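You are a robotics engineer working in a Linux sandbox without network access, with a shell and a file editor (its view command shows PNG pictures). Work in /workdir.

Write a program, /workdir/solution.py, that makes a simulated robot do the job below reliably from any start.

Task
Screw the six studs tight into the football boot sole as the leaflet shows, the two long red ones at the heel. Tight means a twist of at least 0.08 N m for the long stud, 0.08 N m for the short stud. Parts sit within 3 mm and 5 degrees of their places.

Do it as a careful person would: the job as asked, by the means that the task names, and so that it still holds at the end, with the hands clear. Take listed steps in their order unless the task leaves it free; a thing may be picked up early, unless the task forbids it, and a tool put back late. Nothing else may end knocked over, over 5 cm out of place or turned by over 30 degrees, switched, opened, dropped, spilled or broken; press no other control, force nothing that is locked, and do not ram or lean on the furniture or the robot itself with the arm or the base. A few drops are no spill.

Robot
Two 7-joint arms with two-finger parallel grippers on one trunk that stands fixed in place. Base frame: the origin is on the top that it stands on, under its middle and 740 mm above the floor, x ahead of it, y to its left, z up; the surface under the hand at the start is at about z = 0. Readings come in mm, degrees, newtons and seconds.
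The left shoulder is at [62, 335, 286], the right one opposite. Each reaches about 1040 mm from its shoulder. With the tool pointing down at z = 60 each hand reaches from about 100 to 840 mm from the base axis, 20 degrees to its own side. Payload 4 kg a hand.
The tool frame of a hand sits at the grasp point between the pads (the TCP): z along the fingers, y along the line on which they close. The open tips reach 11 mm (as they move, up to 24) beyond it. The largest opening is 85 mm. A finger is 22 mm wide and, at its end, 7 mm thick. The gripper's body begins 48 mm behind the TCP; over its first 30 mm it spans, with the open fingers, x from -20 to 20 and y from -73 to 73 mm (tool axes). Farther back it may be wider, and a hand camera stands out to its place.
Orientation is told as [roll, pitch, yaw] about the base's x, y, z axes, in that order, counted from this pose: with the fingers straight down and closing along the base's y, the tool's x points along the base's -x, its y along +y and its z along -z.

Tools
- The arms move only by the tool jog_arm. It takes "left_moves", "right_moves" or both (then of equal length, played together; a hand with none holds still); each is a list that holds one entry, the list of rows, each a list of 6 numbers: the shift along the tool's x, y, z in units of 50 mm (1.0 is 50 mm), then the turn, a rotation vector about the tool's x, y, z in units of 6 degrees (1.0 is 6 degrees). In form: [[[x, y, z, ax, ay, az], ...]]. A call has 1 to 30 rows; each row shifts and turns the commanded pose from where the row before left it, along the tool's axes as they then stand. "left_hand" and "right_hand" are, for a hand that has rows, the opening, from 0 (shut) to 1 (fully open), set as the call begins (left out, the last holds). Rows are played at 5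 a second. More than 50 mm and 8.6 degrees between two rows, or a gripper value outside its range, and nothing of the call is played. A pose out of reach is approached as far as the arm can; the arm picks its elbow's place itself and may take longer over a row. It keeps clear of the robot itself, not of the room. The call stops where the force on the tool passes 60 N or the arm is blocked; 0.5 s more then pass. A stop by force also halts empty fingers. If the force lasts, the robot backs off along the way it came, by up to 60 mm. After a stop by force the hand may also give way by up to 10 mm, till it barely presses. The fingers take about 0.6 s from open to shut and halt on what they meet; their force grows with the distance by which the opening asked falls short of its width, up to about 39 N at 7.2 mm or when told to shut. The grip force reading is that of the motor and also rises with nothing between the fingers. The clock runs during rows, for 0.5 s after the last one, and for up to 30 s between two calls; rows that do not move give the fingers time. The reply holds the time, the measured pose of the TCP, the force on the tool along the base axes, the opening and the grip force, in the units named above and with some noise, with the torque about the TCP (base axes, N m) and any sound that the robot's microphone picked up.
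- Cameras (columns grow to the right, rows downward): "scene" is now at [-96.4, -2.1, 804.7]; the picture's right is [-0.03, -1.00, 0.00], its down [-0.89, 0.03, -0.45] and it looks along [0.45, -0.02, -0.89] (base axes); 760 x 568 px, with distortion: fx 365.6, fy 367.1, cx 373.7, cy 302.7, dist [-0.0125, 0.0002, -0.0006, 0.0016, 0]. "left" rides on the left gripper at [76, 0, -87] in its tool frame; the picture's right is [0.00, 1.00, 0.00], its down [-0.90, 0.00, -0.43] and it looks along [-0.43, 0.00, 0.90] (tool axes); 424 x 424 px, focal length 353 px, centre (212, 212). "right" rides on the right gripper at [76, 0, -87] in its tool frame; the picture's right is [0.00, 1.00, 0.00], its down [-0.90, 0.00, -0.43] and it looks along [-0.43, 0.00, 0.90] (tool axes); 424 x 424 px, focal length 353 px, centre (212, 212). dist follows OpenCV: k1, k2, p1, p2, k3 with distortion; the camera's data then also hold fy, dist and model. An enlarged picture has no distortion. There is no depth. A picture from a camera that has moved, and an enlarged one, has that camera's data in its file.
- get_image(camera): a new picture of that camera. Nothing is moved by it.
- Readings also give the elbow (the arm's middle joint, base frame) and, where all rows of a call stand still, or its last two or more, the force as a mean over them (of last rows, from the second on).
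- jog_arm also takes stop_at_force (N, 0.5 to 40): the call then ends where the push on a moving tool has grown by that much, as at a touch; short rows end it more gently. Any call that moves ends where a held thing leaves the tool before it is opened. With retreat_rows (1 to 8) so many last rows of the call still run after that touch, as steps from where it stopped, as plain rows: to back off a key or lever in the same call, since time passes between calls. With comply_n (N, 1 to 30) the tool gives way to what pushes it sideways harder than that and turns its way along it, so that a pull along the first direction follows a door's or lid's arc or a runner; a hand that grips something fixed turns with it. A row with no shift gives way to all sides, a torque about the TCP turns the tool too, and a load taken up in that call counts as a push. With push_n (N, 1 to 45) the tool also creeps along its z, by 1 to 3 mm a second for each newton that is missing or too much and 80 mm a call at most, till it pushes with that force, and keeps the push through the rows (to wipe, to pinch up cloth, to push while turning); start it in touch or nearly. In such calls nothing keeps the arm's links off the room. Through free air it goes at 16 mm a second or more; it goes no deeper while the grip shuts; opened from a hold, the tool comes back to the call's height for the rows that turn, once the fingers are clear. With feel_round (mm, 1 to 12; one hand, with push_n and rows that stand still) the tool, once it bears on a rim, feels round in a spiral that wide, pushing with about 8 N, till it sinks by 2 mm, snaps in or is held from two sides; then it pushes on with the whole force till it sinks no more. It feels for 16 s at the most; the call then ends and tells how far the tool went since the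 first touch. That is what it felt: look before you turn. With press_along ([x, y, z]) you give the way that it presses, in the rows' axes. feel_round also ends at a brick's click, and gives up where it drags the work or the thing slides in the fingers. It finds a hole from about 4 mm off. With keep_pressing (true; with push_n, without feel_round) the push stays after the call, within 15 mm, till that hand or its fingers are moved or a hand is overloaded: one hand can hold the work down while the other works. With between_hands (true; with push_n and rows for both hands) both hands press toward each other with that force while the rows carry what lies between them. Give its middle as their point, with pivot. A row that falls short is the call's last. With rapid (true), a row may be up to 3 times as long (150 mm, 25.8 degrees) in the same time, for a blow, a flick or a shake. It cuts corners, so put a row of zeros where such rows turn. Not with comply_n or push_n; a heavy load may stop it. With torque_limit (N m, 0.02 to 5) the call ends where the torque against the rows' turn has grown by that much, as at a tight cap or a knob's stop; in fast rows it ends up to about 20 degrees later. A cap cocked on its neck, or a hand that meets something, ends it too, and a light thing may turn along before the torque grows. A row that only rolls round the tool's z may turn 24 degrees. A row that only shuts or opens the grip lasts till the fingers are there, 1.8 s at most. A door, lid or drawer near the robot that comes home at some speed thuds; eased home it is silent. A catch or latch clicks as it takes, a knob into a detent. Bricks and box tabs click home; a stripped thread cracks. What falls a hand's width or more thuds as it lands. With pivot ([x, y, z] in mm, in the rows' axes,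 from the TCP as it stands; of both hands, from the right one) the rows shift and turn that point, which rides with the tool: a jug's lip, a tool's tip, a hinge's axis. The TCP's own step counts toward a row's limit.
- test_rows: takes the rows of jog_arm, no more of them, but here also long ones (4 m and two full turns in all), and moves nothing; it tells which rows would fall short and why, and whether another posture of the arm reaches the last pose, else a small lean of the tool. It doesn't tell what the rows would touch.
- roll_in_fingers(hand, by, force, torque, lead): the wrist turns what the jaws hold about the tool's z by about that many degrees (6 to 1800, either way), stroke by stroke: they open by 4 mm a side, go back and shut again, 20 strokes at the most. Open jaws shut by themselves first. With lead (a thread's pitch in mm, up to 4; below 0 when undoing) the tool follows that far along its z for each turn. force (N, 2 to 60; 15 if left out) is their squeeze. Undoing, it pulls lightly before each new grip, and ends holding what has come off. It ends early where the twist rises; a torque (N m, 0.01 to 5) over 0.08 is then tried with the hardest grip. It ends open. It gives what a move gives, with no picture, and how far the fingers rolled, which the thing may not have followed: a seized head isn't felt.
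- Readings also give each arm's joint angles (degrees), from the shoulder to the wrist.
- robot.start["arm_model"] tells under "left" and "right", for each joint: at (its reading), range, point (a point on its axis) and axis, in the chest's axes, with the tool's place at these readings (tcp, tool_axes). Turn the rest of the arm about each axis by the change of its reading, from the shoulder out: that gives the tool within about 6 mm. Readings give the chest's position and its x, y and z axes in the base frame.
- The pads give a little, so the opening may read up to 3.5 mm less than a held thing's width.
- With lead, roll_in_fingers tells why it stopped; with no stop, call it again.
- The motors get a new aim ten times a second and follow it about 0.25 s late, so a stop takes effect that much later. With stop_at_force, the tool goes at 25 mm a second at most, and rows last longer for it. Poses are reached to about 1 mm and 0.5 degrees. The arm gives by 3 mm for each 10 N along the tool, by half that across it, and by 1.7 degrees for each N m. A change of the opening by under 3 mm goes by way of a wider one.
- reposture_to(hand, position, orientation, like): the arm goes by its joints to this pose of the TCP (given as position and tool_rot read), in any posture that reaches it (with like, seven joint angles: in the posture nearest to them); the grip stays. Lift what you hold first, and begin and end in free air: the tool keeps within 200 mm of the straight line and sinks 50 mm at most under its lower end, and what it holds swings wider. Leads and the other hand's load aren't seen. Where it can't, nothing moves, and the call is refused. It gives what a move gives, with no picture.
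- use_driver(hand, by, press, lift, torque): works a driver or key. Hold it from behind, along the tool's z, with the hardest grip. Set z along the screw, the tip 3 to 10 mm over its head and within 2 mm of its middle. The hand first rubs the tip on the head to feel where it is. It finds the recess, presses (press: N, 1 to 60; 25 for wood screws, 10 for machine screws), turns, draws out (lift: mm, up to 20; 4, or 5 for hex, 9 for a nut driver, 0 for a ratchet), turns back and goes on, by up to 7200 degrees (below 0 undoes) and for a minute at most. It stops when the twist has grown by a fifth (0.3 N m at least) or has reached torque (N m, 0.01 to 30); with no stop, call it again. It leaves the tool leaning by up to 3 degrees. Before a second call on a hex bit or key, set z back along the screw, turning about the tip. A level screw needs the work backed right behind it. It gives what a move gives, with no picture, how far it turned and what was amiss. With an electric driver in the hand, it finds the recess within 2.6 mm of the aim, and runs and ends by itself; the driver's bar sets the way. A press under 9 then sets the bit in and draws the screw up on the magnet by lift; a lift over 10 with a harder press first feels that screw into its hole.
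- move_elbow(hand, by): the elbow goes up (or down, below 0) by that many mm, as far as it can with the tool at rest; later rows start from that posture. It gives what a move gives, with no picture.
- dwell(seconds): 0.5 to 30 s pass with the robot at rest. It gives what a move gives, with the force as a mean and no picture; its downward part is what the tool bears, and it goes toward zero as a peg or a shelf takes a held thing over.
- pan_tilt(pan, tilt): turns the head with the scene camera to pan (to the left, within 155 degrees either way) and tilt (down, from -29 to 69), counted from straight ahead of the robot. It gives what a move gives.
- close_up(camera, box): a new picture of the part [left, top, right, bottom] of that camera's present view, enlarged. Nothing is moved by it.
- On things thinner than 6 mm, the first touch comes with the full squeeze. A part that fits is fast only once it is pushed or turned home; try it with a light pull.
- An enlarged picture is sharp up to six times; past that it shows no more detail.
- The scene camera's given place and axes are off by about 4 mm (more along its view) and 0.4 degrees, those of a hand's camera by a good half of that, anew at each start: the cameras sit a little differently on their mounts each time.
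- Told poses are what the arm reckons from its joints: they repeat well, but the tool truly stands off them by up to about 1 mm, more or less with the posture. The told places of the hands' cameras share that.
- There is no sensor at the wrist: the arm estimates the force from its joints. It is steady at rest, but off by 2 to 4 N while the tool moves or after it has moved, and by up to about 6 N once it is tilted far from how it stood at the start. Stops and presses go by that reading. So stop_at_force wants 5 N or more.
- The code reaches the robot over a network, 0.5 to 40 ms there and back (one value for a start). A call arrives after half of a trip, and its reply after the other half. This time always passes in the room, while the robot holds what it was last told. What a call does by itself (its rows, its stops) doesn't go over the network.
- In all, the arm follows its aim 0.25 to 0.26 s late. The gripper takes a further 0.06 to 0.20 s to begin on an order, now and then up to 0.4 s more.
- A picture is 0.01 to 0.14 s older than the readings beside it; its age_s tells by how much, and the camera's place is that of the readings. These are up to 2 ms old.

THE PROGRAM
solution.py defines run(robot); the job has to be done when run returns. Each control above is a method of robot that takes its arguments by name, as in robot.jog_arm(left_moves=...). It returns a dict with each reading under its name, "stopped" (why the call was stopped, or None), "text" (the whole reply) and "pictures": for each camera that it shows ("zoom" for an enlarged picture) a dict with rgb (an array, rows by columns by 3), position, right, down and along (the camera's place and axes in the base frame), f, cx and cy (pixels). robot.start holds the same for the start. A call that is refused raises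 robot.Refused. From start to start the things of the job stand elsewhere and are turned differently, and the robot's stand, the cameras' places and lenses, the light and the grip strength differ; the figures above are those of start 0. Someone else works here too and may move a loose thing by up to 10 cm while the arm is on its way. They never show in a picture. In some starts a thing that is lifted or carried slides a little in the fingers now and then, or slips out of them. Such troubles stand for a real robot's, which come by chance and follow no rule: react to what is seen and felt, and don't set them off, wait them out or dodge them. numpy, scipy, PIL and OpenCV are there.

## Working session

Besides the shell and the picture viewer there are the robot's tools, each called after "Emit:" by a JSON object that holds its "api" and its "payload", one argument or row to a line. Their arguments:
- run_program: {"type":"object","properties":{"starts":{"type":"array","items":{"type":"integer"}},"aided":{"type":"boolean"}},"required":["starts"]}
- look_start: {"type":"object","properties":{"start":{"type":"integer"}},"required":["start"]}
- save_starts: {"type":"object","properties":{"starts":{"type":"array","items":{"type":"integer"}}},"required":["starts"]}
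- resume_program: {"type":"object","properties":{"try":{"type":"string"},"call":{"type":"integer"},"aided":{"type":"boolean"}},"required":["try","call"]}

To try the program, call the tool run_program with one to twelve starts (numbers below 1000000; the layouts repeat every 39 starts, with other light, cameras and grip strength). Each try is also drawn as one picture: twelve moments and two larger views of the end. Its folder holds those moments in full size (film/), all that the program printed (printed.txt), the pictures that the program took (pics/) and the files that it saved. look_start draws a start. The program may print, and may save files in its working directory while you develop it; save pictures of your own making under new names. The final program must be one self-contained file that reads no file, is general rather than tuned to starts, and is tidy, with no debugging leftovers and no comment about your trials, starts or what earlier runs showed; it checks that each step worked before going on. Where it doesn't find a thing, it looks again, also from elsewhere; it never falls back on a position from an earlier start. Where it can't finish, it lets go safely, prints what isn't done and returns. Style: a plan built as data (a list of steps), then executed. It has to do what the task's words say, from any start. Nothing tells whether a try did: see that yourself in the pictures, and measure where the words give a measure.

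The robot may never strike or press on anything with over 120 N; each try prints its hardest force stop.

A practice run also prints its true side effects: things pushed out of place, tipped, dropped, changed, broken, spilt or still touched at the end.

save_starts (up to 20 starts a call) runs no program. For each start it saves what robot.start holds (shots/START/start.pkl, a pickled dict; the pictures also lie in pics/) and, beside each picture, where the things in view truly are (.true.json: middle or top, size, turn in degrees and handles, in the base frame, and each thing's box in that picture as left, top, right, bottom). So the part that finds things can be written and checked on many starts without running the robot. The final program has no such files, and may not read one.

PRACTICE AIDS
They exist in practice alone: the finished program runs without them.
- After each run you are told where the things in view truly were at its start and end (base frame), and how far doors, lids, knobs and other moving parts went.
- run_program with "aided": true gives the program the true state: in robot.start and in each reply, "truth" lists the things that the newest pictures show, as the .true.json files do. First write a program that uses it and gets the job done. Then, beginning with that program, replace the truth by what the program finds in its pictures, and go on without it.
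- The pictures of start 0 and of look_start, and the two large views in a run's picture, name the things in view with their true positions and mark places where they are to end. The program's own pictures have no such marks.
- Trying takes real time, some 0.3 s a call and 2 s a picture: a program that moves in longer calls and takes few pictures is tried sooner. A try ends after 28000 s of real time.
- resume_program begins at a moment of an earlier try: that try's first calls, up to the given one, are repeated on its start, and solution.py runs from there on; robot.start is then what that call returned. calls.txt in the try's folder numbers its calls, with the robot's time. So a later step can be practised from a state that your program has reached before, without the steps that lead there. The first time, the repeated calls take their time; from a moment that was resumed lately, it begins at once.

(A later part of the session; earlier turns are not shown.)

```bash
cd /workdir && ls && wc -l src/*.py dev/*.py && cat build.sh && cat src/a_head.py src/b_arm.py src/c_shapes.py
```

```text
build.sh
dev
pics
runs
shots
solution.py
src
start0
   139 src/a_head.py
    57 src/b_arm.py
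   121 src/c_shapes.py
   138 src/d_view.py
   125 src/e_room.py
   341 src/f_plan.py
   149 src/g_find.py
   110 src/h_body.py
   484 src/i_job.py
    51 dev/base.py
     4 dev/ed.py
    37 dev/exp.py
    87 dev/fit0.py
    67 dev/kin0.py
    30 dev/lib.py
    11 dev/mont.py
     2 dev/seatonly.py
    12 dev/show.py
    18 dev/top.py
    85 dev/trace.py
    23 dev/world.py
  2091 total
#!/bin/bash
cd /workdir; cat src/*.py "$@" > solution.py; python3 -m pyflakes solution.py 2>/dev/null; python3 -c "import ast;ast.parse(open('solution.py').read())"
"""Screw six studs into a football boot sole: red ones at the heel, then the middle pair, then the toe pair.

Lengths are in mm, joint angles in degrees, poses are 4 x 4 matrices in the base frame.
A stud's frame lies at the middle of its flange's underside, with z towards the dome and x towards a corner.
"""
import itertools
import warnings
from collections import Counter
from dataclasses import dataclass, field

import cv2
import numpy as np
from scipy.sparse.csgraph import dijkstra
from scipy.spatial.transform import Rotation

HANDS = ("left", "right")
UP = np.array([0.0, 0.0, 1.0])

# The parts.
FLANGE_RADIUS, FLANGE_TOP = 9.5, 2.05
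FLAT_RADIUS, CORNER_RADIUS = 7.4, 8.545
HEX_TOP = {"long": 16.0, "short": 11.05}
LYING_TILT = {"long": 98.0, "short": 102.0}
DOME_HEIGHT = 3.0
THREAD_LENGTH, THREAD_RADIUS, THREAD_PITCH = 5.5, 2.5, 0.8
SOLE_HEIGHT, SOCKET_HEIGHT = 56.5, 58.0
SOLE_OUTLINE = [(136, 12), (132, 26), (119, 38), (100, 46.5), (80, 50.5), (62, 50), (44, 44), (0, 24), (-18, 21),
                (-36, 22.5), (-80, 32), (-100, 33), (-114, 31), (-126, 25), (-133, 15), (-136.5, 0), (-134, -14),
                (-126, -25), (-112, -33), (-90, -36), (-30, -36), (35, -48.5), (55, -50), (72, -48), (88, -43),
                (110, -29), (125, -15), (134, -2)]
SOCKETS = {"heel 1": (-100.0, -21.3), "heel 2": (-100.0, 19.2), "middle 1": (35.0, -32.0), "middle 2": (35.0, 23.6),
           "toe 1": (87.8, -26.0), "toe 2": (87.8, 33.3)}
BOARD_HALF, BOARD_HEIGHT = (90.0, 100.0), 9.0
HOLDERS, HOLDER_HALF, HOLDER_HEIGHT = [(40.0, 0.0), (-39.5, 50.0), (-39.5, -50.0)], 20.0, 21.0
TABLE_SIZE = (800.0, 1200.0)
LEAFLET_HALF, LEAFLET_LEAN, LEAFLET_HEIGHT = 210.0, 150.0, 265.0

# The hand, in its tool frame.
FULL_OPENING = 85.3
PAD_HALF_WIDTH, PAD_LENGTH, PAD_THICKNESS = 11.0, 37.5, 8.0
CAMERA_PLACE = np.array([75.6, 0.0, -86.7])
CAMERA_SIZE = (424, 424)
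CAMERA_AXES = np.array([[0.0, 1.0, 0.0], [-0.9025, 0.0, -0.4307], [-0.4307, 0.0, 0.9025]])
FINGERS_DOWN = np.diag([-1.0, 1.0, -1.0])

# The way of working.
PARKED = np.array([0.0, -15.0, 0.0, 45.0, 0.0, 90.0, 0.0])
WORK_OPENING = 26.0      # clears the flange by 3.5 mm a side
HOVER = 28.0             # the hand takes its last look from this far above its goal
TRAVEL_HEIGHT = 90.0     # on its way the hand stays above everything that lies on the table
CATCH_TURN = 35.0        # enough for the thread to take hold before the fingers open
FULL_TURN = 2160.0       # from there the stud turns about this far until its flange bears
ELBOW_SHARE = 0.3        # the elbow swings along by this share of the hand's turn
TORQUE = 0.15            # N m; the task asks for at least 0.08
AWKWARD = 5.5            # a stroke that costs more is weighed against laying the stud down and grasping it anew
TRIES = 12               # for each step of the plan


class Trouble(Exception):
    """A step did not work out; the job looks again and makes a new plan."""


class Refusal(Trouble):
    """The robot would not carry out an order."""


# ---------------------------------------------------------------- geometry

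def unit(v):
    v = np.asarray(v, float)
    return v / np.maximum(np.linalg.norm(v, axis=-1, keepdims=True), 1e-9)


def turn(axis, degrees):
    """Rotation matrices about the x (0), y (1) or z (2) axis."""
    angle = np.radians(degrees)
    i, j = (axis + 1) % 3, (axis + 2) % 3
    matrix = np.zeros(np.shape(angle) + (3, 3))
    matrix[..., axis, axis] = 1
    matrix[..., i, i] = matrix[..., j, j] = np.cos(angle)
    matrix[..., j, i] = np.sin(angle)
    matrix[..., i, j] = -matrix[..., j, i]
    return matrix


def frame(position=(0, 0, 0), rotation=np.eye(3)):
    position = np.asarray(position, float)
    pose = np.zeros(np.broadcast_shapes(position.shape[:-1], rotation.shape[:-2]) + (4, 4))
    pose[..., :3, :3], pose[..., :3, 3], pose[..., 3, 3] = rotation, position, 1
    return pose


def flat_poses(xs, ys, yaws=(0,), z=0.0):
    """Level poses for all combinations of the values."""
    x, y, yaw = (grid.ravel() for grid in np.meshgrid(xs, ys, yaws))
    return frame(np.column_stack([x, y, np.full(len(x), z)]), turn(2, yaw))


def shifted(pose, shift):
    return frame(pose[..., :3, 3] + shift, pose[..., :3, :3])


def swung(pose, pivot, rotation):
    """The pose after a rotation about a point."""
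    return frame(pivot, rotation) @ shifted(pose, -pivot)


def onto(a, b):
    """The shortest rotation that takes direction a to direction b."""
    return Rotation.from_rotvec(unit(np.cross(a, b)) * angle_between(a, b), degrees=True).as_matrix()


def inverse(pose):
    back = np.swapaxes(pose[..., :3, :3], -1, -2)
    return frame(-(back @ pose[..., :3, 3:])[..., 0], back)


def carry(pose, points):
    """Points of a pose's frame, in the frame that the pose is given in."""
    return np.asarray(points) @ np.swapaxes(pose[..., :3, :3], -1, -2) + pose[..., None, :3, 3]


def angle_between(a, b):
    return np.degrees(np.arccos(np.clip(np.sum(unit(a) * unit(b), axis=-1), -1, 1)))


def heading(v):
    return np.degrees(np.arctan2(v[..., 1], v[..., 0]))


def distance(a, b):
    return np.linalg.norm(np.asarray(a) - b, axis=-1)


def fingertip(opening):
    """How far the fingertips reach beyond the TCP; the linkage swings them forward as they shut."""
    return np.sqrt(57.5 ** 2 - (opening / 2 - 5.7) ** 2) - 33.0


# ---------------------------------------------------------------- arm kinematics

class Arm:
    """The joints of one arm: they turn about z and y by turns when the arm stands straight up."""

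    def __init__(self, model, chest):
        rotation, offset, points, axes = np.eye(3), np.zeros(3), [], []
        for reading, point, axis in zip(model["at"], np.array(model["point"]), np.array(model["axis"])):
            points.append(rotation @ point + offset)
            axes.append(rotation @ axis)
            back = Rotation.from_rotvec(-reading * unit(axis), degrees=True).as_matrix()
            offset, rotation = offset + rotation @ (point - back @ point), rotation @ back
        points = np.array(points + [rotation @ model["tcp"] + offset]) + chest
        self.foot, self.links = points[0], np.diff(points, axis=0)
        self.signs = np.sign(np.sum(axes, axis=1))
        self.tool_axes = np.round(rotation @ np.array(model["tool_axes"]).T)
        self.limits = np.array(model["range"])

    def chain(self, joints):
        """The places of the seven joints, and the tool's pose."""
        angles = np.asarray(joints) * self.signs
        rotation, place, places = np.eye(3), self.foot + 0 * angles[..., :3], []
        for i, link in enumerate(self.links):
            places.append(place)
            rotation = rotation @ turn(1 if i % 2 else 2, angles[..., i])
            place = place + rotation @ link
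        return np.stack(places, -2), frame(place, rotation @ self.tool_axes)

    def solve(self, tool, third, bend):
        """Joints for a tool pose, given the third joint and the sign of the sixth; NaN where out of reach."""
        links = self.links
        upper, fore = links[1:3, 2].sum(), links[3:5, 2].sum()
        shoulder_step, elbow_step = links[:2, 1].sum(), links[2:5, 1].sum()
        last = tool[..., :3, :3] @ self.tool_axes.T
        wrist = tool[..., :3, 3] - last @ links[5:].sum(0) - self.foot - UP * links[0, 2]
        a3 = third * self.signs[2] + 0 * wrist[..., 0]
        cos_part, sin_part = 2 * upper * fore, 2 * shoulder_step * fore * np.sin(np.radians(a3))
        rest = (np.sum(wrist ** 2, -1) - upper ** 2 - fore ** 2 - elbow_step ** 2 - shoulder_step ** 2
                - 2 * shoulder_step * elbow_step * np.cos(np.radians(a3)))
        with np.errstate(invalid="ignore"):
            a4 = np.degrees(np.arctan2(sin_part, cos_part) + np.arccos(rest / np.hypot(cos_part, sin_part)))
            bent = turn(1, a4) @ [0, elbow_step, fore] + UP * upper
            span = (turn(2, a3) @ bent[..., None])[..., 0] + [0, shoulder_step, 0]
            a2 = np.degrees(np.arccos(wrist[..., 2] / np.hypot(span[..., 0], span[..., 2]))
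                            - np.arctan2(span[..., 0], span[..., 2]))
            a1 = heading(wrist) - heading((turn(1, a2) @ span[..., None])[..., 0])
            left = np.swapaxes(turn(2, a1) @ turn(1, a2) @ turn(2, a3) @ turn(1, a4), -1, -2) @ last
            a5 = np.degrees(np.arctan2(bend * left[..., 1, 2], bend * left[..., 0, 2]))
            a6 = bend * np.degrees(np.arccos(left[..., 2, 2].clip(-1, 1)))
            a7 = np.degrees(np.arctan2(bend * left[..., 2, 1], -bend * left[..., 2, 0]))
            return (np.stack([a1, a2, a3, a4, a5, a6, a7], -1) * self.signs + 180) % 360 - 180

    def slack(self, joints):
        """Each joint's way to its nearer limit."""
        return np.minimum(joints - self.limits[:, 0], self.limits[:, 1] - joints)


# ---------------------------------------------------------------- edge models of the parts

def ring(radius, z, count):
    """Edge points (place and direction) along a circle."""
    c, s, _ = turn(2, np.arange(count) * 360 / count)[:, :, 0].T
    return np.column_stack([radius * c, radius * s, np.full(count, z), -s, c, 0 * c])


def line(start, end, count):
    start, end = np.array(start, float), np.array(end, float)
    share = (np.arange(count)[:, None] + 0.5) / count
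    return np.hstack([start + share * (end - start), np.tile(unit(end - start), (count, 1))])


def outline(corners, step):
    """Edge points round a closed polygon."""
    return np.vstack([line(a, b, int(distance(a, b) / step) + 1) for a, b in zip(corners, np.roll(corners, -1, 0))])


def rectangle(middle, half, z, step):
    return outline([[*(np.multiply(half, signs) + middle), z] for signs in ((1, 1), (-1, 1), (-1, -1), (1, -1))], step)


def prism(radius_below, radius_above, bottom, top, sides):
    """A convex solid as rows of planes: normal . point <= offset."""
    slope = (radius_below - radius_above) / (top - bottom)
    c, s, _ = turn(2, (np.arange(sides) + 0.5) * 360 / sides)[:, :, 0].T
    walls = np.column_stack([c, s, np.full(sides, slope), np.full(sides, radius_below + slope * bottom)])
    return np.vstack([walls / np.hypot(1, slope), [0, 0, 1, top], [0, 0, -1, -bottom]])


def block(low, high):
    return np.column_stack([np.vstack([np.eye(3), -np.eye(3)]), np.r_[high, -np.array(low, float)]])


def placed(pose, solid):
    normals = solid[:, :3] @ pose[:3, :3].T
    return np.column_stack([normals, solid[:, 3] + normals @ pose[:3, 3]])


def hidden(points, eye, solids):
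    """Which points lie behind one of the solids, seen from the eye."""
    result = np.zeros(len(points), bool)
    for solid in solids:
        rate = (eye - points) @ solid[:, :3].T + 1e-9
        share = (solid[:, 3] - 0.12 - points @ solid[:, :3].T) / rate
        result |= np.where(rate < 0, share, 0).max(1).clip(0) < np.where(rate > 0, share, 1).min(1).clip(None, 1)
    return result


@dataclass
class Shape:
    edges: np.ndarray
    solids: list = field(default_factory=list)

    def seen(self, pose, eye, blockers=()):
        """The edge points that show from the eye, in the shape's own frame."""
        solids = [placed(pose, solid) for solid in self.solids] + list(blockers)
        return self.edges[~hidden(carry(pose, self.edges[:, :3]), eye, solids)]


def stud_shape(top):
    corners = CORNER_RADIUS * turn(2, np.arange(7) * 60)[:, :2, 0]
    edges = [ring(FLANGE_RADIUS, 0, 48), ring(FLANGE_RADIUS, 1.25, 48), ring(7.25, top, 24), ring(6.2, top + 2.2, 30),
             ring(THREAD_RADIUS, 1 - THREAD_LENGTH, 12)]
    for a, b in zip(corners, corners[1:]):
        edges += [line([*a, FLANGE_TOP], [*a, top], int(top / 1.5)), line([*a, top], [*b, top], 6),
                  line([*a, FLANGE_TOP], [*b, FLANGE_TOP], 6)]
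    solids = [prism(FLANGE_RADIUS, FLANGE_RADIUS, 0, 1.25, 24), prism(FLANGE_RADIUS, 8.3, 1.25, FLANGE_TOP, 24),
              prism(FLAT_RADIUS, FLAT_RADIUS, 1.25, top, 6), prism(7.25, 6.2, top, top + 2.2, 24),
              prism(6.2, 2.5, top + 2.2, top + DOME_HEIGHT, 24),
              prism(THREAD_RADIUS, THREAD_RADIUS, 1 - THREAD_LENGTH, 0, 12)]
    return Shape(np.vstack(edges), solids)


def socket_shape():
    edges = [ring(10.78, 0, 48), ring(10.78, -1.45, 48), ring(4.97, 0, 36), ring(3.78, 0, 24)]
    return Shape(np.vstack(edges), [prism(10.78, 10.78, -3, 0, 24)])


def board_shape():
    edges = [rectangle((0, 0), BOARD_HALF, BOARD_HEIGHT, 12)]
    return Shape(np.vstack(edges + [rectangle(place, HOLDER_HALF, HOLDER_HEIGHT, 7) for place in HOLDERS]))


def sole_shape():
    rings = [ring(10.85, SOCKET_HEIGHT, 10) + [x, y, 0, 0, 0, 0] for x, y in SOCKETS.values()]
    return Shape(np.vstack(rings + [outline([(x, y, SOLE_HEIGHT) for x, y in SOLE_OUTLINE], 10)]))


def leaflet_shape():
    foot, top = (0, LEAFLET_HALF, 0), (LEAFLET_LEAN, LEAFLET_HALF, LEAFLET_HEIGHT)
    return Shape(outline(np.array([foot, top, top, foot]) * [[1, 1, 1], [1, 1, 1], [1, -1, 1], [1, -1, 1]], 15))


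def open_pads_shape():
    """The outline of the open pads as their own camera sees it."""
    edges, near, far, tip = [], 8.6, -10.8, fingertip(FULL_OPENING)
    for inner, outer in np.outer((-1, 1), (FULL_OPENING / 2, FULL_OPENING / 2 + 8.4)):
        edges += [line([near, inner, tip], [near, outer, tip], 8), line([near, inner, tip], [far, inner, tip], 12),
                  line([far, inner, tip], [far, inner, tip - 30], 12),
                  line([near, outer, tip], [near, outer, tip - 20], 10)]
    return Shape(np.vstack(edges))


def hand_solids(tool, opening):
    """What the hand hides from its own camera: pads, finger links and the gripper's body."""
    tip, inner, half = fingertip(opening) + 0.3, opening / 2 - 0.3, PAD_HALF_WIDTH + 0.3
    finger = [block((-half, inner, -90), (half, inner + 8.8, tip)),
              block((-half - 3, inner + 4, -90), (half + 3, inner + 22, tip - 24)),
              block((-20, inner + 5, -90), (20, 70, tip - 45))]
    return [placed(tool @ frame(rotation=turn(2, side)), solid) for side in (0, 180)
            for solid in finger + [block((-22, 0, -90), (22, 70, -48))]]


STUD_SHAPES = {kind: stud_shape(top) for kind, top in HEX_TOP.items()}
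SOCKET_SHAPE, PADS_SHAPE = socket_shape(), open_pads_shape()
BOARD_SHAPE, SOLE_SHAPE, LEAFLET_SHAPE = board_shape(), sole_shape(), leaflet_shape()
TABLE_SHAPE = Shape(rectangle(-np.array(TABLE_SIZE) / 2, np.array(TABLE_SIZE) / 2, 0, 25))
```

```bash
cd /workdir && cat src/d_view.py src/e_room.py src/f_plan.py
```

```text
# ---------------------------------------------------------------- pictures

class Camera:
    """A pinhole camera in the base frame."""

    def __init__(self, eye, axes, focal, centre, size):
        self.eye, self.axes, self.focal = np.array(eye, float), np.array(axes, float), focal
        self.centre, self.size = np.array(centre) - 0.5, np.array(size)

    def project(self, points):
        local = (np.asarray(points) - self.eye) @ self.axes.T
        return self.centre + self.focal * local[..., :2] / np.maximum(local[..., 2:], 1)

    def shows(self, points, border=0):
        pixels = self.project(points)
        return ((pixels >= border) & (pixels <= self.size - 1 - border)).all(-1)

    def hit(self, pixel, point, normal=UP):
        """Where a pixel's ray meets the plane through the point."""
        ray = np.append((pixel - self.centre) / self.focal, 1) @ self.axes
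        return self.eye + ray * ((point - self.eye) @ normal) / (ray @ normal)

    def scale(self, point):
        """Pixels per mm at a point."""
        return self.focal / max((point - self.eye) @ self.axes[2], 1)


class View(Camera):
    """An enlarged (and so undistorted) picture, with the means to lay edge models on it."""

    def __init__(self, picture, eye):
        self.rgb = picture["rgb"]
        super().__init__(eye, [picture[name] for name in ("right", "down", "along")], picture["f"],
                         (picture["cx"], picture["cy"]), self.rgb.shape[1::-1])
        smooth = cv2.GaussianBlur(np.sqrt(self.rgb.astype(np.float32)), (0, 0), 1.1)
        self.slopes = [cv2.Sobel(smooth, -1, 1, 0) / 8, cv2.Sobel(smooth, -1, 0, 1) / 8]
        self.faint = 0.04 + 2.5 * float(np.median(np.linalg.norm(self.slopes[0], axis=-1)))

    def trace(self, edges, pose):
        """Pixels and picture normals of edge points."""
        pixels = self.project(carry(pose, edges[:, :3]))
        along = unit(self.project(carry(pose, edges[:, :3] + 0.01 * edges[:, 3:])) - pixels)
        return pixels, along[..., ::-1] * [1, -1]

    def nearest_edges(self, pixels, normals, reach):
        """For each pixel, the way along its normal to a picture edge, and how clear that edge is (0 to 1)."""
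        steps = np.arange(-reach - 1, reach + 1.1, 0.5)
        places = (pixels[:, None] + steps[:, None] * normals[:, None]).astype(np.float32)
        dx, dy = (cv2.remap(slope, places, None, cv2.INTER_LINEAR) for slope in self.slopes)
        nx, ny = normals.T[:, :, None, None]
        across = np.linalg.norm(dx * nx + dy * ny, axis=-1)
        sideways = np.linalg.norm(dx * ny - dy * nx, axis=-1)
        clear = across ** 2 / (across ** 2 + self.faint ** 2 + 4 * sideways ** 2)
        before, middle, after = across[:, :-2], across[:, 1:-1], across[:, 2:]
        peaks = (middle >= before) & (middle > after)
        merit = peaks * clear[:, 1:-1] * middle ** 0.25 * np.exp(-0.5 * (steps[1:-1] / reach) ** 2)
        best = np.arange(len(pixels)), merit.argmax(1)
        nudge = 0.25 * (before - after)[best] / np.minimum((before - 2 * middle + after)[best], -1e-6)
        return steps[1:-1][best[1]] + nudge.clip(-0.5, 0.5), (peaks * clear[:, 1:-1])[best]

    def refine(self, shape, guess, slack, reaches, blockers=()):
        """Fit a pose to the picture's edges. The slack gives the expected errors along and about the base axes.

        Returns the share of the shape's visible edges that the picture shows, and the pose.
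        """
        def posed(change):
            return frame(guess[:3, 3] + change[:3],
                         Rotation.from_rotvec(change[3:], degrees=True).as_matrix() @ guess[:3, :3])

        change, stiffness = np.zeros(6), 1 / np.square(slack)
        for reach in reaches:
            edges = shape.seen(posed(change), self.eye, blockers)
            edges = edges[self.shows(carry(posed(change), edges[:, :3]), 3)]
            if len(edges) < 20:
                return 0.0, guess
            pixels, normals = self.trace(edges, posed(change))
            gaps, clear = self.nearest_edges(pixels, normals, reach)
            moved = [self.project(carry(posed(change + 0.01 * e), edges[:, :3])) for e in np.eye(6)]
            rates = np.sum((moved - pixels) * normals, axis=-1).T / 0.01
            step = np.zeros(6)
            for tolerance in reach * np.array([0.6, 0.6, 0.3, 0.3]):
                weighted = rates.T * clear / (1 + ((gaps - rates @ step) / tolerance) ** 2)
                step = np.linalg.solve(weighted @ rates + np.diag(stiffness), weighted @ gaps - stiffness * change)
            change = change + step
        return float(np.mean(clear * np.exp(-((gaps - rates @ step) / 1.3) ** 2))), posed(change)

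    def edge_maps(self, shrink):
        """Small, widened maps of the picture's edges, one for each of twelve directions."""
        dx, dy = self.slopes
        xx, xy, yy = (dx * dx).sum(-1), (dx * dy).sum(-1), (dy * dy).sum(-1)
        wide = cv2.GaussianBlur(xx + yy, (0, 0), 3)
        maps = []
        for c, s, _ in turn(2, np.arange(12) * 15)[:, :, 0].astype(np.float32):
            across = c * c * xx + 2 * c * s * xy + s * s * yy
            clear = across / (across + 2 * self.faint ** 2 + 6 * (xx + yy - across) + 0.3 * wide)
            clear = cv2.dilate(clear, np.ones((shrink + 1 | 1,) * 2, np.uint8))
            maps.append(cv2.GaussianBlur(clear, (0, 0), 0.6 * shrink)[::shrink, ::shrink])
        return np.array(maps)

    def locate(self, shape, guesses, reach, slack, blockers=(), normal=UP, tries=6):
        """Slide each guess by up to reach in the plane with the normal, then refine the most promising ones."""
        scale = self.scale(guesses[0][:3, 3])
        shrink = max(1, round(scale / 2.5))
        span = int(reach * scale / shrink) + 1
        maps = np.pad(self.edge_maps(shrink), ((0, 0), (span, span), (span, span)))
        windows = np.lib.stride_tricks.sliding_window_view(maps, (2 * span + 1,) * 2, axis=(1, 2))
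        found = []
        for guess in guesses:
            edges = shape.seen(guess, self.eye, blockers)
            edges = edges[self.shows(carry(guess, edges[:, :3]), shrink)]
            if len(edges) < 20:
                continue
            pixels, normals = self.trace(edges, guess)
            columns, rows = np.round(pixels / shrink).astype(int).T
            match = windows[np.round(heading(normals) / 15).astype(int) % 12, rows, columns].mean(0)
            shift = (np.array(np.unravel_index(match.argmax(), match.shape))[::-1] - span) * shrink
            place = self.hit(self.project(guess[:3, 3]) + shift, guess[:3, 3], normal)
            found.append((match.max(), frame(place, guess[:3, :3])))
        found.sort(key=lambda entry: -entry[0])
        reaches = np.maximum(scale * np.array([0.9, 0.7, 0.5, 0.35, 0.25, 0.2]), 1.5)
        fits = [self.refine(shape, pose, slack, reaches, blockers) for _, pose in found[:tries]]
        return max(fits, key=lambda fit: fit[0], default=(0.0, guesses[0]))

    def search(self, shape, poses, step, slack, tries=4):
        """Like locate, for large shapes: try each of many poses that lie about a step apart."""
        scale = self.scale(poses[len(poses) // 2, :3, 3])
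        shrink = max(1, round(0.4 * step * scale))
        maps = np.pad(self.edge_maps(shrink), ((0, 0), (1, 1), (1, 1)), constant_values=0.15)
        matches = []
        for batch in np.array_split(poses, len(poses) // 1000 + 1):
            pixels, normals = self.trace(shape.edges, batch)
            cells = np.clip(np.round(pixels / shrink) + 1, 0, np.array(maps.shape[:0:-1]) - 1).astype(int)
            matches.extend(maps[np.round(heading(normals) / 15).astype(int) % 12, cells[..., 1], cells[..., 0]].mean(1))
        reaches = np.maximum(scale * step * np.array([0.8, 0.6, 0.4, 0.3, 0.2, 0.1]), 2.0)
        fits = [self.refine(shape, poses[i], slack, reaches) for i in np.argsort(matches)[::-1][:tries]]
        return max(fits, key=lambda fit: fit[0] * self.shows(carry(fit[1], shape.edges[:, :3])).mean())


# ---------------------------------------------------------------- what stands where

class Box:
    """A box with a rounded skin; every obstacle is made of these."""

    def __init__(self, pose, low, high, skin=0.0):
        self.pose, self.half, self.skin = pose @ frame(np.add(low, high) / 2), np.subtract(high, low) / 2, skin

    def gap(self, columns):
        back, half = inverse(self.pose).astype(np.float32), self.half[:, None].astype(np.float32)
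        beyond = np.abs(back[:3, :3] @ columns + back[:3, 3:]) - half
        return np.sqrt(np.square(beyond.clip(0)).sum(0)) + np.minimum(beyond.max(0), 0) - self.skin

    def solid(self):
        return placed(self.pose, block(-self.half - self.skin, self.half + self.skin))


def rod(start, end, radius):
    return Box(frame(start, onto(UP, end - start)), (0, 0, 0), (0, 0, distance(start, end)), radius)


def slab(top):
    """Everything below a height."""
    return Box(frame(), (-3000, -3000, -500), (3000, 3000, top))


def gaps(points, boxes, limit):
    """Each point's way to the nearest box, up to the limit."""
    columns = np.ascontiguousarray(points.reshape(-1, 3).T, np.float32)
    nearest = np.full(columns.shape[1], limit, np.float32)
    if len(nearest):
        low, high = columns.min(1), columns.max(1)
        for box in boxes:
            if box.gap((low + high)[:, None] / 2)[0] < distance(low, high) / 2 + limit:
                np.minimum(nearest, box.gap(columns), out=nearest)
    return nearest.reshape(points.shape[:-1])


@dataclass(eq=False)
class Stud:
    """A loose stud. Until it has been measured from close by, only its rough place is known."""
    kind: str
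    pose: np.ndarray
    measured: bool = False

    @property
    def middle(self):
        return self.pose[:3, 3] + self.pose[:3, 2] * (HEX_TOP[self.kind] / 2 - 1)

    def box(self):
        return Box(self.pose, (0, 0, 1), (0, 0, HEX_TOP[self.kind] - 4.5), FLANGE_RADIUS + (1 if self.measured else 8))


@dataclass
class Room:
    """The table (by its corner between the two walls) and the things on it."""
    corner: np.ndarray = None
    leaflet: np.ndarray = None
    sole: np.ndarray = None
    boards: list = field(default_factory=list)
    studs: list = field(default_factory=list)
    seated: dict = field(default_factory=dict)

    def socket(self, name):
        return carry(self.sole, [[*SOCKETS[name], SOCKET_HEIGHT]])[0]

    def sockets(self, pair, filled):
        return [name for name in SOCKETS if name.startswith(pair) and (name in self.seated) == filled]

    def socket_under(self, stud):
        """The empty socket in which a stud of that pose stands, if any."""
        upright = angle_between(stud[:3, 2], UP) < 8
        return next((name for name in self.sockets("", filled=False)
                     if upright and distance(stud[:3, 3], self.socket(name)) < 11), None)

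    def holders(self):
        return [board @ frame([x, y, 0]) for board in self.boards for x, y in HOLDERS]

    def inside_table(self, points):
        """The way from points to the table's nearest edge."""
        from_corner = self.corner[:2] - points[..., :2]
        return np.minimum(from_corner, TABLE_SIZE - from_corner).min(-1)

    def screens(self):
        """The leaflet with its stand, and the foot of the robot's mast; each hides a part of the table."""
        face = self.leaflet @ frame(rotation=turn(1, np.degrees(np.arctan2(LEAFLET_LEAN, LEAFLET_HEIGHT))))
        return [Box(face, (0, -LEAFLET_HALF, 0), (15, LEAFLET_HALF, np.hypot(LEAFLET_LEAN, LEAFLET_HEIGHT)), 12),
                Box(self.leaflet, (40, -LEAFLET_HALF, 0), (200, LEAFLET_HALF, 70), 12),
                rod(0 * UP, 45 * UP, 56), Box(frame(), (-115, -25, 75), (70, 25, 100), 10)]

    def furniture(self):
        """The screens, the two walls, the shelf past the table's right end, and the mast with the robot's head."""
        corner, far = frame(self.corner), 3000
        return self.screens() + [
            Box(corner, (0, -far, -far), (far, far, far), 10), Box(corner, (-far, 0, -far), (far, far, far), 10),
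            Box(corner, (-500, -far, -far), (far, -TABLE_SIZE[1], far), 5),
            rod(100 * UP, np.array([-125, 0, 800]), 32), Box(frame(), (-150, -50, 740), (-70, 50, 850), 20)]

    def sole_boxes(self):
        spans = [(-120, 120, -55, 55, 10), (-136, 136, -25, 30, SOLE_HEIGHT), (-128, 122, -36, 35, SOLE_HEIGHT),
                 (10, 108, -50, 50, SOLE_HEIGHT)]
        return [Box(self.sole, (x0, y0, 0), (x1, y1, top)) for x0, x1, y0, y1, top in spans if self.sole is not None]

    def supports(self):
        """What a stud can rest on."""
        (length, width), half = BOARD_HALF, HOLDER_HALF
        return ([slab(0)] + self.sole_boxes()
                + [Box(board, (-length, -width, 0), (length, width, BOARD_HEIGHT)) for board in self.boards]
                + [Box(holder, (-half, -half, 0), (half, half, HOLDER_HEIGHT)) for holder in self.holders()])

    def height(self, points):
        """The height of the highest support under each point."""
        heights = np.zeros(len(points))
        for box in self.supports()[1:]:
            over = (np.abs(carry(inverse(box.pose), points)[:, :2]) < box.half[:2]).all(1)
            heights = np.maximum(heights, over * (box.pose[2, 3] + box.half[2]))
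        return heights

    def obstacles(self, but=None):
        """Everything but the given loose stud, or the stud in the given socket."""
        seated = [Stud(kind, frame(self.socket(name)), True) for name, kind in self.seated.items()
                  if name != but and self.sole is not None]
        return self.furniture() + self.supports() + [stud.box() for stud in self.studs + seated if stud is not but]


# ---------------------------------------------------------------- the hand's form and its grasps

def mirrored(rows):
    return np.unique([(x, side * y, *rest) for x, y, *rest in rows for side in (-1, 1)], axis=0)


def pad_points():
    """Points on the fingers, from nearly shut on a stud to the work opening."""
    inner, tip = WORK_OPENING / 2, fingertip(2 * FLAT_RADIUS)
    ends = itertools.product(np.linspace(-PAD_HALF_WIDTH, PAD_HALF_WIDTH, 5),
                             (FLAT_RADIUS, inner, inner + 4.2, inner + 8.4), [tip])
    shafts = [(x, y, tip - back) for back in (9, 18, 28, PAD_LENGTH) for x in (-PAD_HALF_WIDTH, 0, PAD_HALF_WIDTH)
              for y in (FLAT_RADIUS, inner + 7 + back / 5)]
    return mirrored([*ends, *shafts])


def body_balls():
    """Balls (x, y, z, radius) that cover the knuckles, the gripper's body, its cameras and the wrist."""
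    knuckles = [(x, y, z, 12) for x in (-8, 8) for z, ys in ((-25, (10, 32)), (-48, (20, 52)), (-70, (20, 55)))
                for y in ys]
    return mirrored(knuckles + [(0, 30, -90, 20), (-44, 12, -92, 13), (-44, 12, -114, 13), (79, 0, -101, 25),
                                (50, 0, -115, 20), (65, 0, -151, 20), (65, 30, -151, 20), (0, 0, -112, 40),
                                (0, 0, -145, 44), (0, 0, -190, 47), (0, 0, -240, 52), (0, 0, -305, 58)])
< truncated lines 287-338 >
...nt, azimuth))
                     for grasp, cost in grasps for azimuth in azimuths]
    return [np.array(column) for column in zip(*rows)]


GRASPS = {kind: grasp_table(top) for kind, top in HEX_TOP.items()}


def best_of_each(costs, families):
    """The index of the cheapest workable member of each family, cheapest first."""
    order = np.argsort(costs)[:np.isfinite(costs).sum()]
    return order[np.sort(np.unique(families[order], axis=0, return_index=True)[1])] if len(order) else order


def crowding(gap, ease):
    """Nothing with room to spare, one at a touch, and infinite beyond."""
    return np.where(gap > 0, (1 - np.minimum(gap, ease) / ease) ** 2, np.inf)


# ---------------------------------------------------------------- planning

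@dataclass
class Stroke:
    """A hand comes down on a goal: the joints to start from, and the tool's pose at the bottom."""
    cost: float = np.inf
    hand: str = None
    joints: np.ndarray = None
    tool: np.ndarray = None
    goal: np.ndarray = None
    swing: float = 0.0


def is_parked(joints):
    return np.abs(joints - PARKED).max() < 8


def cheapest(strokes):
    return min(strokes, key=lambda stroke: stroke.cost, default=Stroke())


class Planner:
    """Chooses postures, grasps and routes. One arm works while the other one is parked."""

    def __init__(self, arms, room, joints):
        self.arms, self.room, self.joints = arms, room, joints
        self.random = np.random.default_rng(0)
        self.failed = []

    def arm_boxes(self, hand, joints):
        places, tool = self.arms[hand].chain(joints)
        return [self.column(hand), rod(places[1], places[3], 60), rod(places[3], places[5], 55),
                rod(places[5], tool[:3, 3], 70)]

    def column(self, hand):
        foot = self.arms[hand].foot
        return rod(foot * [1, 1, 0], foot + self.arms[hand].links[0] * UP, 56)

    def columns(self):
        return [self.column(hand) for hand in HANDS]

    def hand_gaps(self, hand, tools, boxes):
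        """The room round the fingers, and round the rest of the hand."""
        boxes = boxes + [self.column(hand)]
        body = gaps(carry(tools, BODY_BALLS[:, :3]), boxes, 90) - BODY_BALLS[:, 3]
        return gaps(carry(tools, PAD_POINTS), boxes, 30).min(-1), body.min(-1)

    def arm_gap(self, hand, joints, boxes):
        """The room round the upper arm and forearm, also towards their own hand."""
        places, tool = self.arms[hand].chain(joints)
        upper = np.linspace(places[..., 1, :], places[..., 3, :], 6, axis=-2)
        fore = np.linspace(places[..., 3, :], places[..., 5, :], 5, axis=-2)
        outside = gaps(np.concatenate([upper[..., 2:, :], fore], -2), boxes, 200).min(-1) - 60
        hand_balls = carry(tool, [(0, 0, 0), (0, 0, -70), (55, 0, -105), (45, 0, -150)])
        return np.minimum(outside, distance(upper[..., None, :, :], hand_balls[..., None, :]).min((-1, -2)) - 95)

    def reluctance(self, hand, tools):
        """The cost of reaching far, of changing arms, and of trying again what has failed."""
        costs = distance(tools[:, :2, 3], self.arms[hand].foot[:2]) / 600 + 0.15 * is_parked(self.joints(hand))
        for stroke in self.failed:
            alike = np.sum(tools[:, :3, :3] * stroke.tool[:3, :3], (1, 2)) > 2.8
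            costs += 1.5 * (stroke.hand == hand) * (alike & (distance(tools[:, :3, 3], stroke.tool[:3, 3]) < 40))
        return costs

    def postures(self, hand, paths, boxes, angles=0.0):
        """For each path of tool poses, the cost of the best posture that can follow it, and its first joints.

        The angles tell how far the tool has swung clockwise at each pose.
        """
        arm = self.arms[hand]
        sway = -ELBOW_SHARE * arm.signs[2] * np.asarray(angles)
        joints = np.stack([arm.solve(paths, third + sway, bend) for third in range(-90, 91, 15) for bend in (1, -1)], 1)
        slack = arm.slack(joints)
        slack[..., 3] = np.minimum(slack[..., 3], joints[..., 3] - 15) * 2
        with np.errstate(invalid="ignore"):
            workable = (slack > 8).all((2, 3)) & (np.abs(np.diff(joints, axis=2)) < 70).all((2, 3))
        chosen = joints[workable]
        costs = np.full(workable.shape, np.inf)
        costs[workable] = (crowding(slack[workable].min(1) - 8, 25).sum(1) + np.abs(chosen[..., 2]).max(1) / 200
                           + 3 * crowding(np.abs(chosen[..., 5]).min(1) - 8, 25)
                           + 2 * crowding(self.arm_gap(hand, chosen, boxes).min(1) - 15, 70)
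                           + np.abs(chosen[:, 0] - self.joints(hand)).max(1) / 600)
        return costs.min(1), joints[np.arange(len(paths)), costs.argmin(1), 0]

    def others(self, hand, but=None):
        return self.room.obstacles(but) + self.arm_boxes(HANDS[hand == "left"], PARKED)

    def strokes(self, hand, tools, goals, extra=0.0, swing=0.0, but=None, seeing=True):
        """Rate ways to come down to tool poses, with the goal in sight, and then to swing clockwise about it."""
        goals = np.broadcast_to(goals, tools.shape)
        boxes, pivots = self.others(hand, but), goals[:, :3, 3]
        sight = pivots - carry(tools, [CAMERA_PLACE])[:, 0] - HOVER * UP
        tilts = angle_between(tools[:, :3, 2], -UP)
        costs = extra + np.where(tilts < 96, tilts / 45, np.inf) + self.reluctance(hand, tools)
        if seeing:
            costs += crowding(70 - angle_between(sight, -UP), 25)
            costs += crowding(27 - angle_between(sight, tools[:, :3, :3] @ CAMERA_AXES[2]), 3)
        angles = np.linspace(0, swing, int(np.ceil(swing / 25)) + 1)
        paths = np.stack([tools] + [swung(tools, pivots, turn(2, -angle)) for angle in angles], 1)
        for k in range(1, paths.shape[1]):
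            live = np.isfinite(costs)
            pads, body = self.hand_gaps(hand, paths[live, k], boxes)
            costs[live] += (2 * crowding(pads - 0.7, 3) + 2 * crowding(body - 3, 20)) / len(angles)
        live = np.flatnonzero(np.isfinite(costs))
        paths[live, 0, 2, 3] += np.maximum(way_up(tools[live]), HOVER + 15)
        posture_costs, joints = self.postures(hand, paths[live], boxes, [0, *angles])
        total = costs[live] + posture_costs + crowding(self.hand_gaps(hand, paths[live, 0], boxes)[1] - 5, 20)
        return {i: Stroke(cost, hand, first, tools[i], goals[i], swing)
                for i, cost, first in zip(live, total, joints) if np.isfinite(cost)}

    def viewpoint(self, hand, point, away):
        """A posture from which the hand's camera sees a point over the fingertips."""
        turns = [turn(2, yaw) @ FINGERS_DOWN @ turn(1, pitch) @ turn(0, roll)
                 for yaw in range(0, 360, 20) for pitch in (-15, 0, 15, 30, 45) for roll in (-25, 0, 25)]
        sight = turn(1, -15) @ UP
        tools = frame(point - np.array(turns) @ (CAMERA_PLACE + away * sight), np.array(turns))
        costs, joints = self.postures(hand, tools[:, None], self.others(hand))
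        costs += ((angle_between(tools[:, :3, :3] @ sight, -UP) - 15) / 15) ** 2 + self.reluctance(hand, tools)
        costs += crowding(np.minimum(*self.hand_gaps(hand, tools, self.others(hand) + [slab(TRAVEL_HEIGHT)])) - 8, 20)
        eyes = carry(tools, [CAMERA_PLACE])[:, 0]
        tall = self.room.furniture() + self.room.sole_boxes() + self.columns()
        costs += 3 * crowding(gaps(np.linspace(point + 25 * UP, eyes, 12), tall, 30).min(0), 20).clip(0, 2)
        best = costs.argmin()
        return Stroke(costs[best], hand, joints[best], tools[best])

    def pickups(self, hand, stud, but=None):
        """The best stroke for each family of grasps, cheapest first, and the families."""
        grasps, costs, families = GRASPS[stud.kind]
        tools = stud.pose @ grasps
        live = np.flatnonzero(tools[:, 2, 2] < -0.25)
        boxes = self.room.obstacles(but or stud)
        room = np.concatenate([gaps(carry(tools[batch], PAD_POINTS), boxes, 4).min(1)
                               for batch in np.array_split(live, 24)])
        live = live[best_of_each(costs[live] + 2 * crowding(room - 0.7, 3), families[live])]
        strokes = self.strokes(hand, tools[live], stud.pose, costs[live], but=but or stud)
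        return sorted(((stroke, families[live[i]]) for i, stroke in strokes.items()), key=lambda pair: pair[0].cost)

    def seating(self, hand, held, socket, but=None):
        """The best stroke that sets a stud, held so in the tool's frame, on a socket and starts its thread."""
        goals = frame(self.room.socket(socket) + (THREAD_LENGTH - 1) * UP, turn(2, np.arange(0, 360, 10)))
        return cheapest(self.strokes(hand, goals @ inverse(held), goals, swing=CATCH_TURN, but=but).values())

    def rolling(self, hand, stud, socket):
        """The best stroke that takes a seated stud by its flats, with as wide a swing as there is room for."""
        height = fingertip(2 * FLAT_RADIUS) + FLANGE_TOP + 1.6
        tools = stud @ frame(height * UP, turn(2, np.arange(0, 360, 60)) @ FINGERS_DOWN)
        return cheapest(stroke for swing, cost in ((180, 0.0), (120, 0.6), (60, 2.0))
                        for stroke in self.strokes(hand, tools, stud, cost, swing, socket).values())

    def direct(self, stud, sockets, but=None):
        """The cheapest way to take a stud straight to one of the sockets: its cost and the pickup."""
        best = np.inf, Stroke()
        for hand in HANDS:
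            tried = set()
            for pickup, (way, slant, _) in self.pickups(hand, stud, but):
                if way != RIM and slant not in tried and pickup.cost < best[0]:
                    tried.add(slant)
                    held = inverse(pickup.tool) @ stud.pose
                    cost = pickup.cost + min(self.seating(hand, held, name, but or stud).cost for name in sockets)
                    best = min(best, (cost, pickup), key=lambda option: option[0])
        return best

    def rest_poses(self, kind, but):
        """Poses for a stud, standing or lying, at three free places on the table."""
        places = flat_poses(np.arange(160, 600, 40), np.arange(-520, 560, 40))[:, :3, 3]
        things = [box for box in self.room.obstacles(but) if box.pose[2, 3] >= 0] + self.columns()
        merits = np.minimum(gaps(places + 10 * UP, things, 130), self.room.inside_table(places))
        merits = np.where(merits > 45, merits - distance(places, (400, 0, 0)) / 8, -np.inf)
        poses = []
        while len(poses) < 27 and np.isfinite(merits.max()):
            place = places[merits.argmax()]
            merits[distance(places, place) < 170] = -np.inf
            poses.append(frame(place + THREAD_LENGTH * UP))
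            poses += [frame(place + 9.6 * UP, turn(2, yaw) @ turn(1, LYING_TILT[kind]) @ turn(2, 90))
                      for yaw in range(0, 360, 45)]
        return poses

    def rests(self, kind, sockets, but):
        """The rest poses, each with the cost of going on from there to one of the sockets."""
        return [(pose, self.direct(Stud(kind, pose, True), sockets, but)[0]) for pose in self.rest_poses(kind, but)]

    def laying(self, hand, held, rests, but=None):
        """The best stroke that puts a held stud down on one of the rests."""
        spins = frame(rotation=turn(2, np.arange(0, 360, 15)))
        goals = np.concatenate([shifted(pose @ spins, UP * (1.5 if pose[2, 2] < 0.9 else -0.3)) for pose, _ in rests])
        onward = np.repeat([cost for _, cost in rests], len(spins))
        return cheapest(self.strokes(hand, goals @ inverse(held), goals, onward, but=but, seeing=False).values())

    def relayed(self, stud, rests):
        """The cheapest way to take a stud to a rest first: its cost and the pickup."""
        best = np.inf, Stroke()
        for hand in HANDS:
            tried = set()
            for pickup, (way, slant, _) in self.pickups(hand, stud):
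                if (way, slant) not in tried and pickup.cost < best[0]:
                    tried.add((way, slant))
                    cost = pickup.cost + self.laying(hand, inverse(pickup.tool) @ stud.pose, rests, stud).cost
                    best = min(best, (cost, pickup), key=lambda option: option[0])
        return best

    def route(self, hand, goal, holding, roundabout):
        """Joint waypoints to the goal. A held stud stays low and over the table if that can be done."""
        arm, start, other = self.arms[hand], self.joints(hand), HANDS[hand == "left"]
        boxes = self.room.furniture() + self.arm_boxes(other, self.joints(other))

        def clearance(joints):
            tools = arm.chain(joints)[1]
            room = np.minimum(np.minimum(*self.hand_gaps(hand, tools, boxes + [slab(TRAVEL_HEIGHT)])),
                              self.arm_gap(hand, joints, boxes) - 10)
            if holding:
                room = np.minimum(room, np.minimum(self.room.inside_table(tools[:, :3, 3]) - 50, 380 - tools[:, 2, 3]))
            return np.minimum(room, arm.slack(joints).min(1) * 4)

        needed = min(15.0, clearance(np.array([start, goal])).min() - 2)
        middles = start + self.random.choice([0, 0.25, 0.5, 0.75, 1], (3000, 1)) * (goal - start)
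        nodes = middles + self.random.normal(size=(3000, 7)) * self.random.uniform(5, 50, (3000, 1))
        nodes = np.vstack([start, goal, nodes[clearance(nodes) > 20][:250]])
        lengths = np.linalg.norm((nodes[:, None] - nodes) * [2, 3, 1.5, 2, 1, 1, 0.7], axis=-1) + 40
        lengths *= self.random.uniform(1, 1 + roundabout, lengths.shape)
        lengths[0, 1] = lengths[1, 0] = 0 if roundabout else lengths[0, 1]
        checked = set()
        for _ in range(1500):
            before, path = dijkstra(lengths, indices=1, return_predecessors=True)[1], [0]
            while path[-1] != 1 and before[path[-1]] >= 0:
                path.append(before[path[-1]])
            if path[-1] != 1:
                break
            for a, b in set(zip(path, path[1:])) - checked:
                steps = np.linspace(nodes[a], nodes[b], int(np.abs(nodes[a] - nodes[b]).max() / 2) + 2)
                if clearance(steps).min() < needed:
                    lengths[a, b] = lengths[b, a] = 0
                    break
                checked.add((a, b))
            else:
                return [leg for a, b in zip(path, path[1:]) for leg in self.legs(arm, nodes[a], nodes[b])]
        if holding:
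            return self.route(hand, goal, False, roundabout)
        raise Trouble(f"the {hand} arm has no free way")

    def legs(self, arm, start, goal):
        """Split a joint move until the tool keeps near the straight line on each leg, as reposture_to wants."""
        way = arm.chain(np.linspace(start, goal, 21))[1][:, :3, 3]
        if (distance(way, np.linspace(way[0], way[-1], 21)).max() < 150
                and way[:, 2].min() > min(way[0, 2], way[-1, 2]) - 35):
            return [goal]
        return self.legs(arm, start, (start + goal) / 2) + self.legs(arm, (start + goal) / 2, goal)
```

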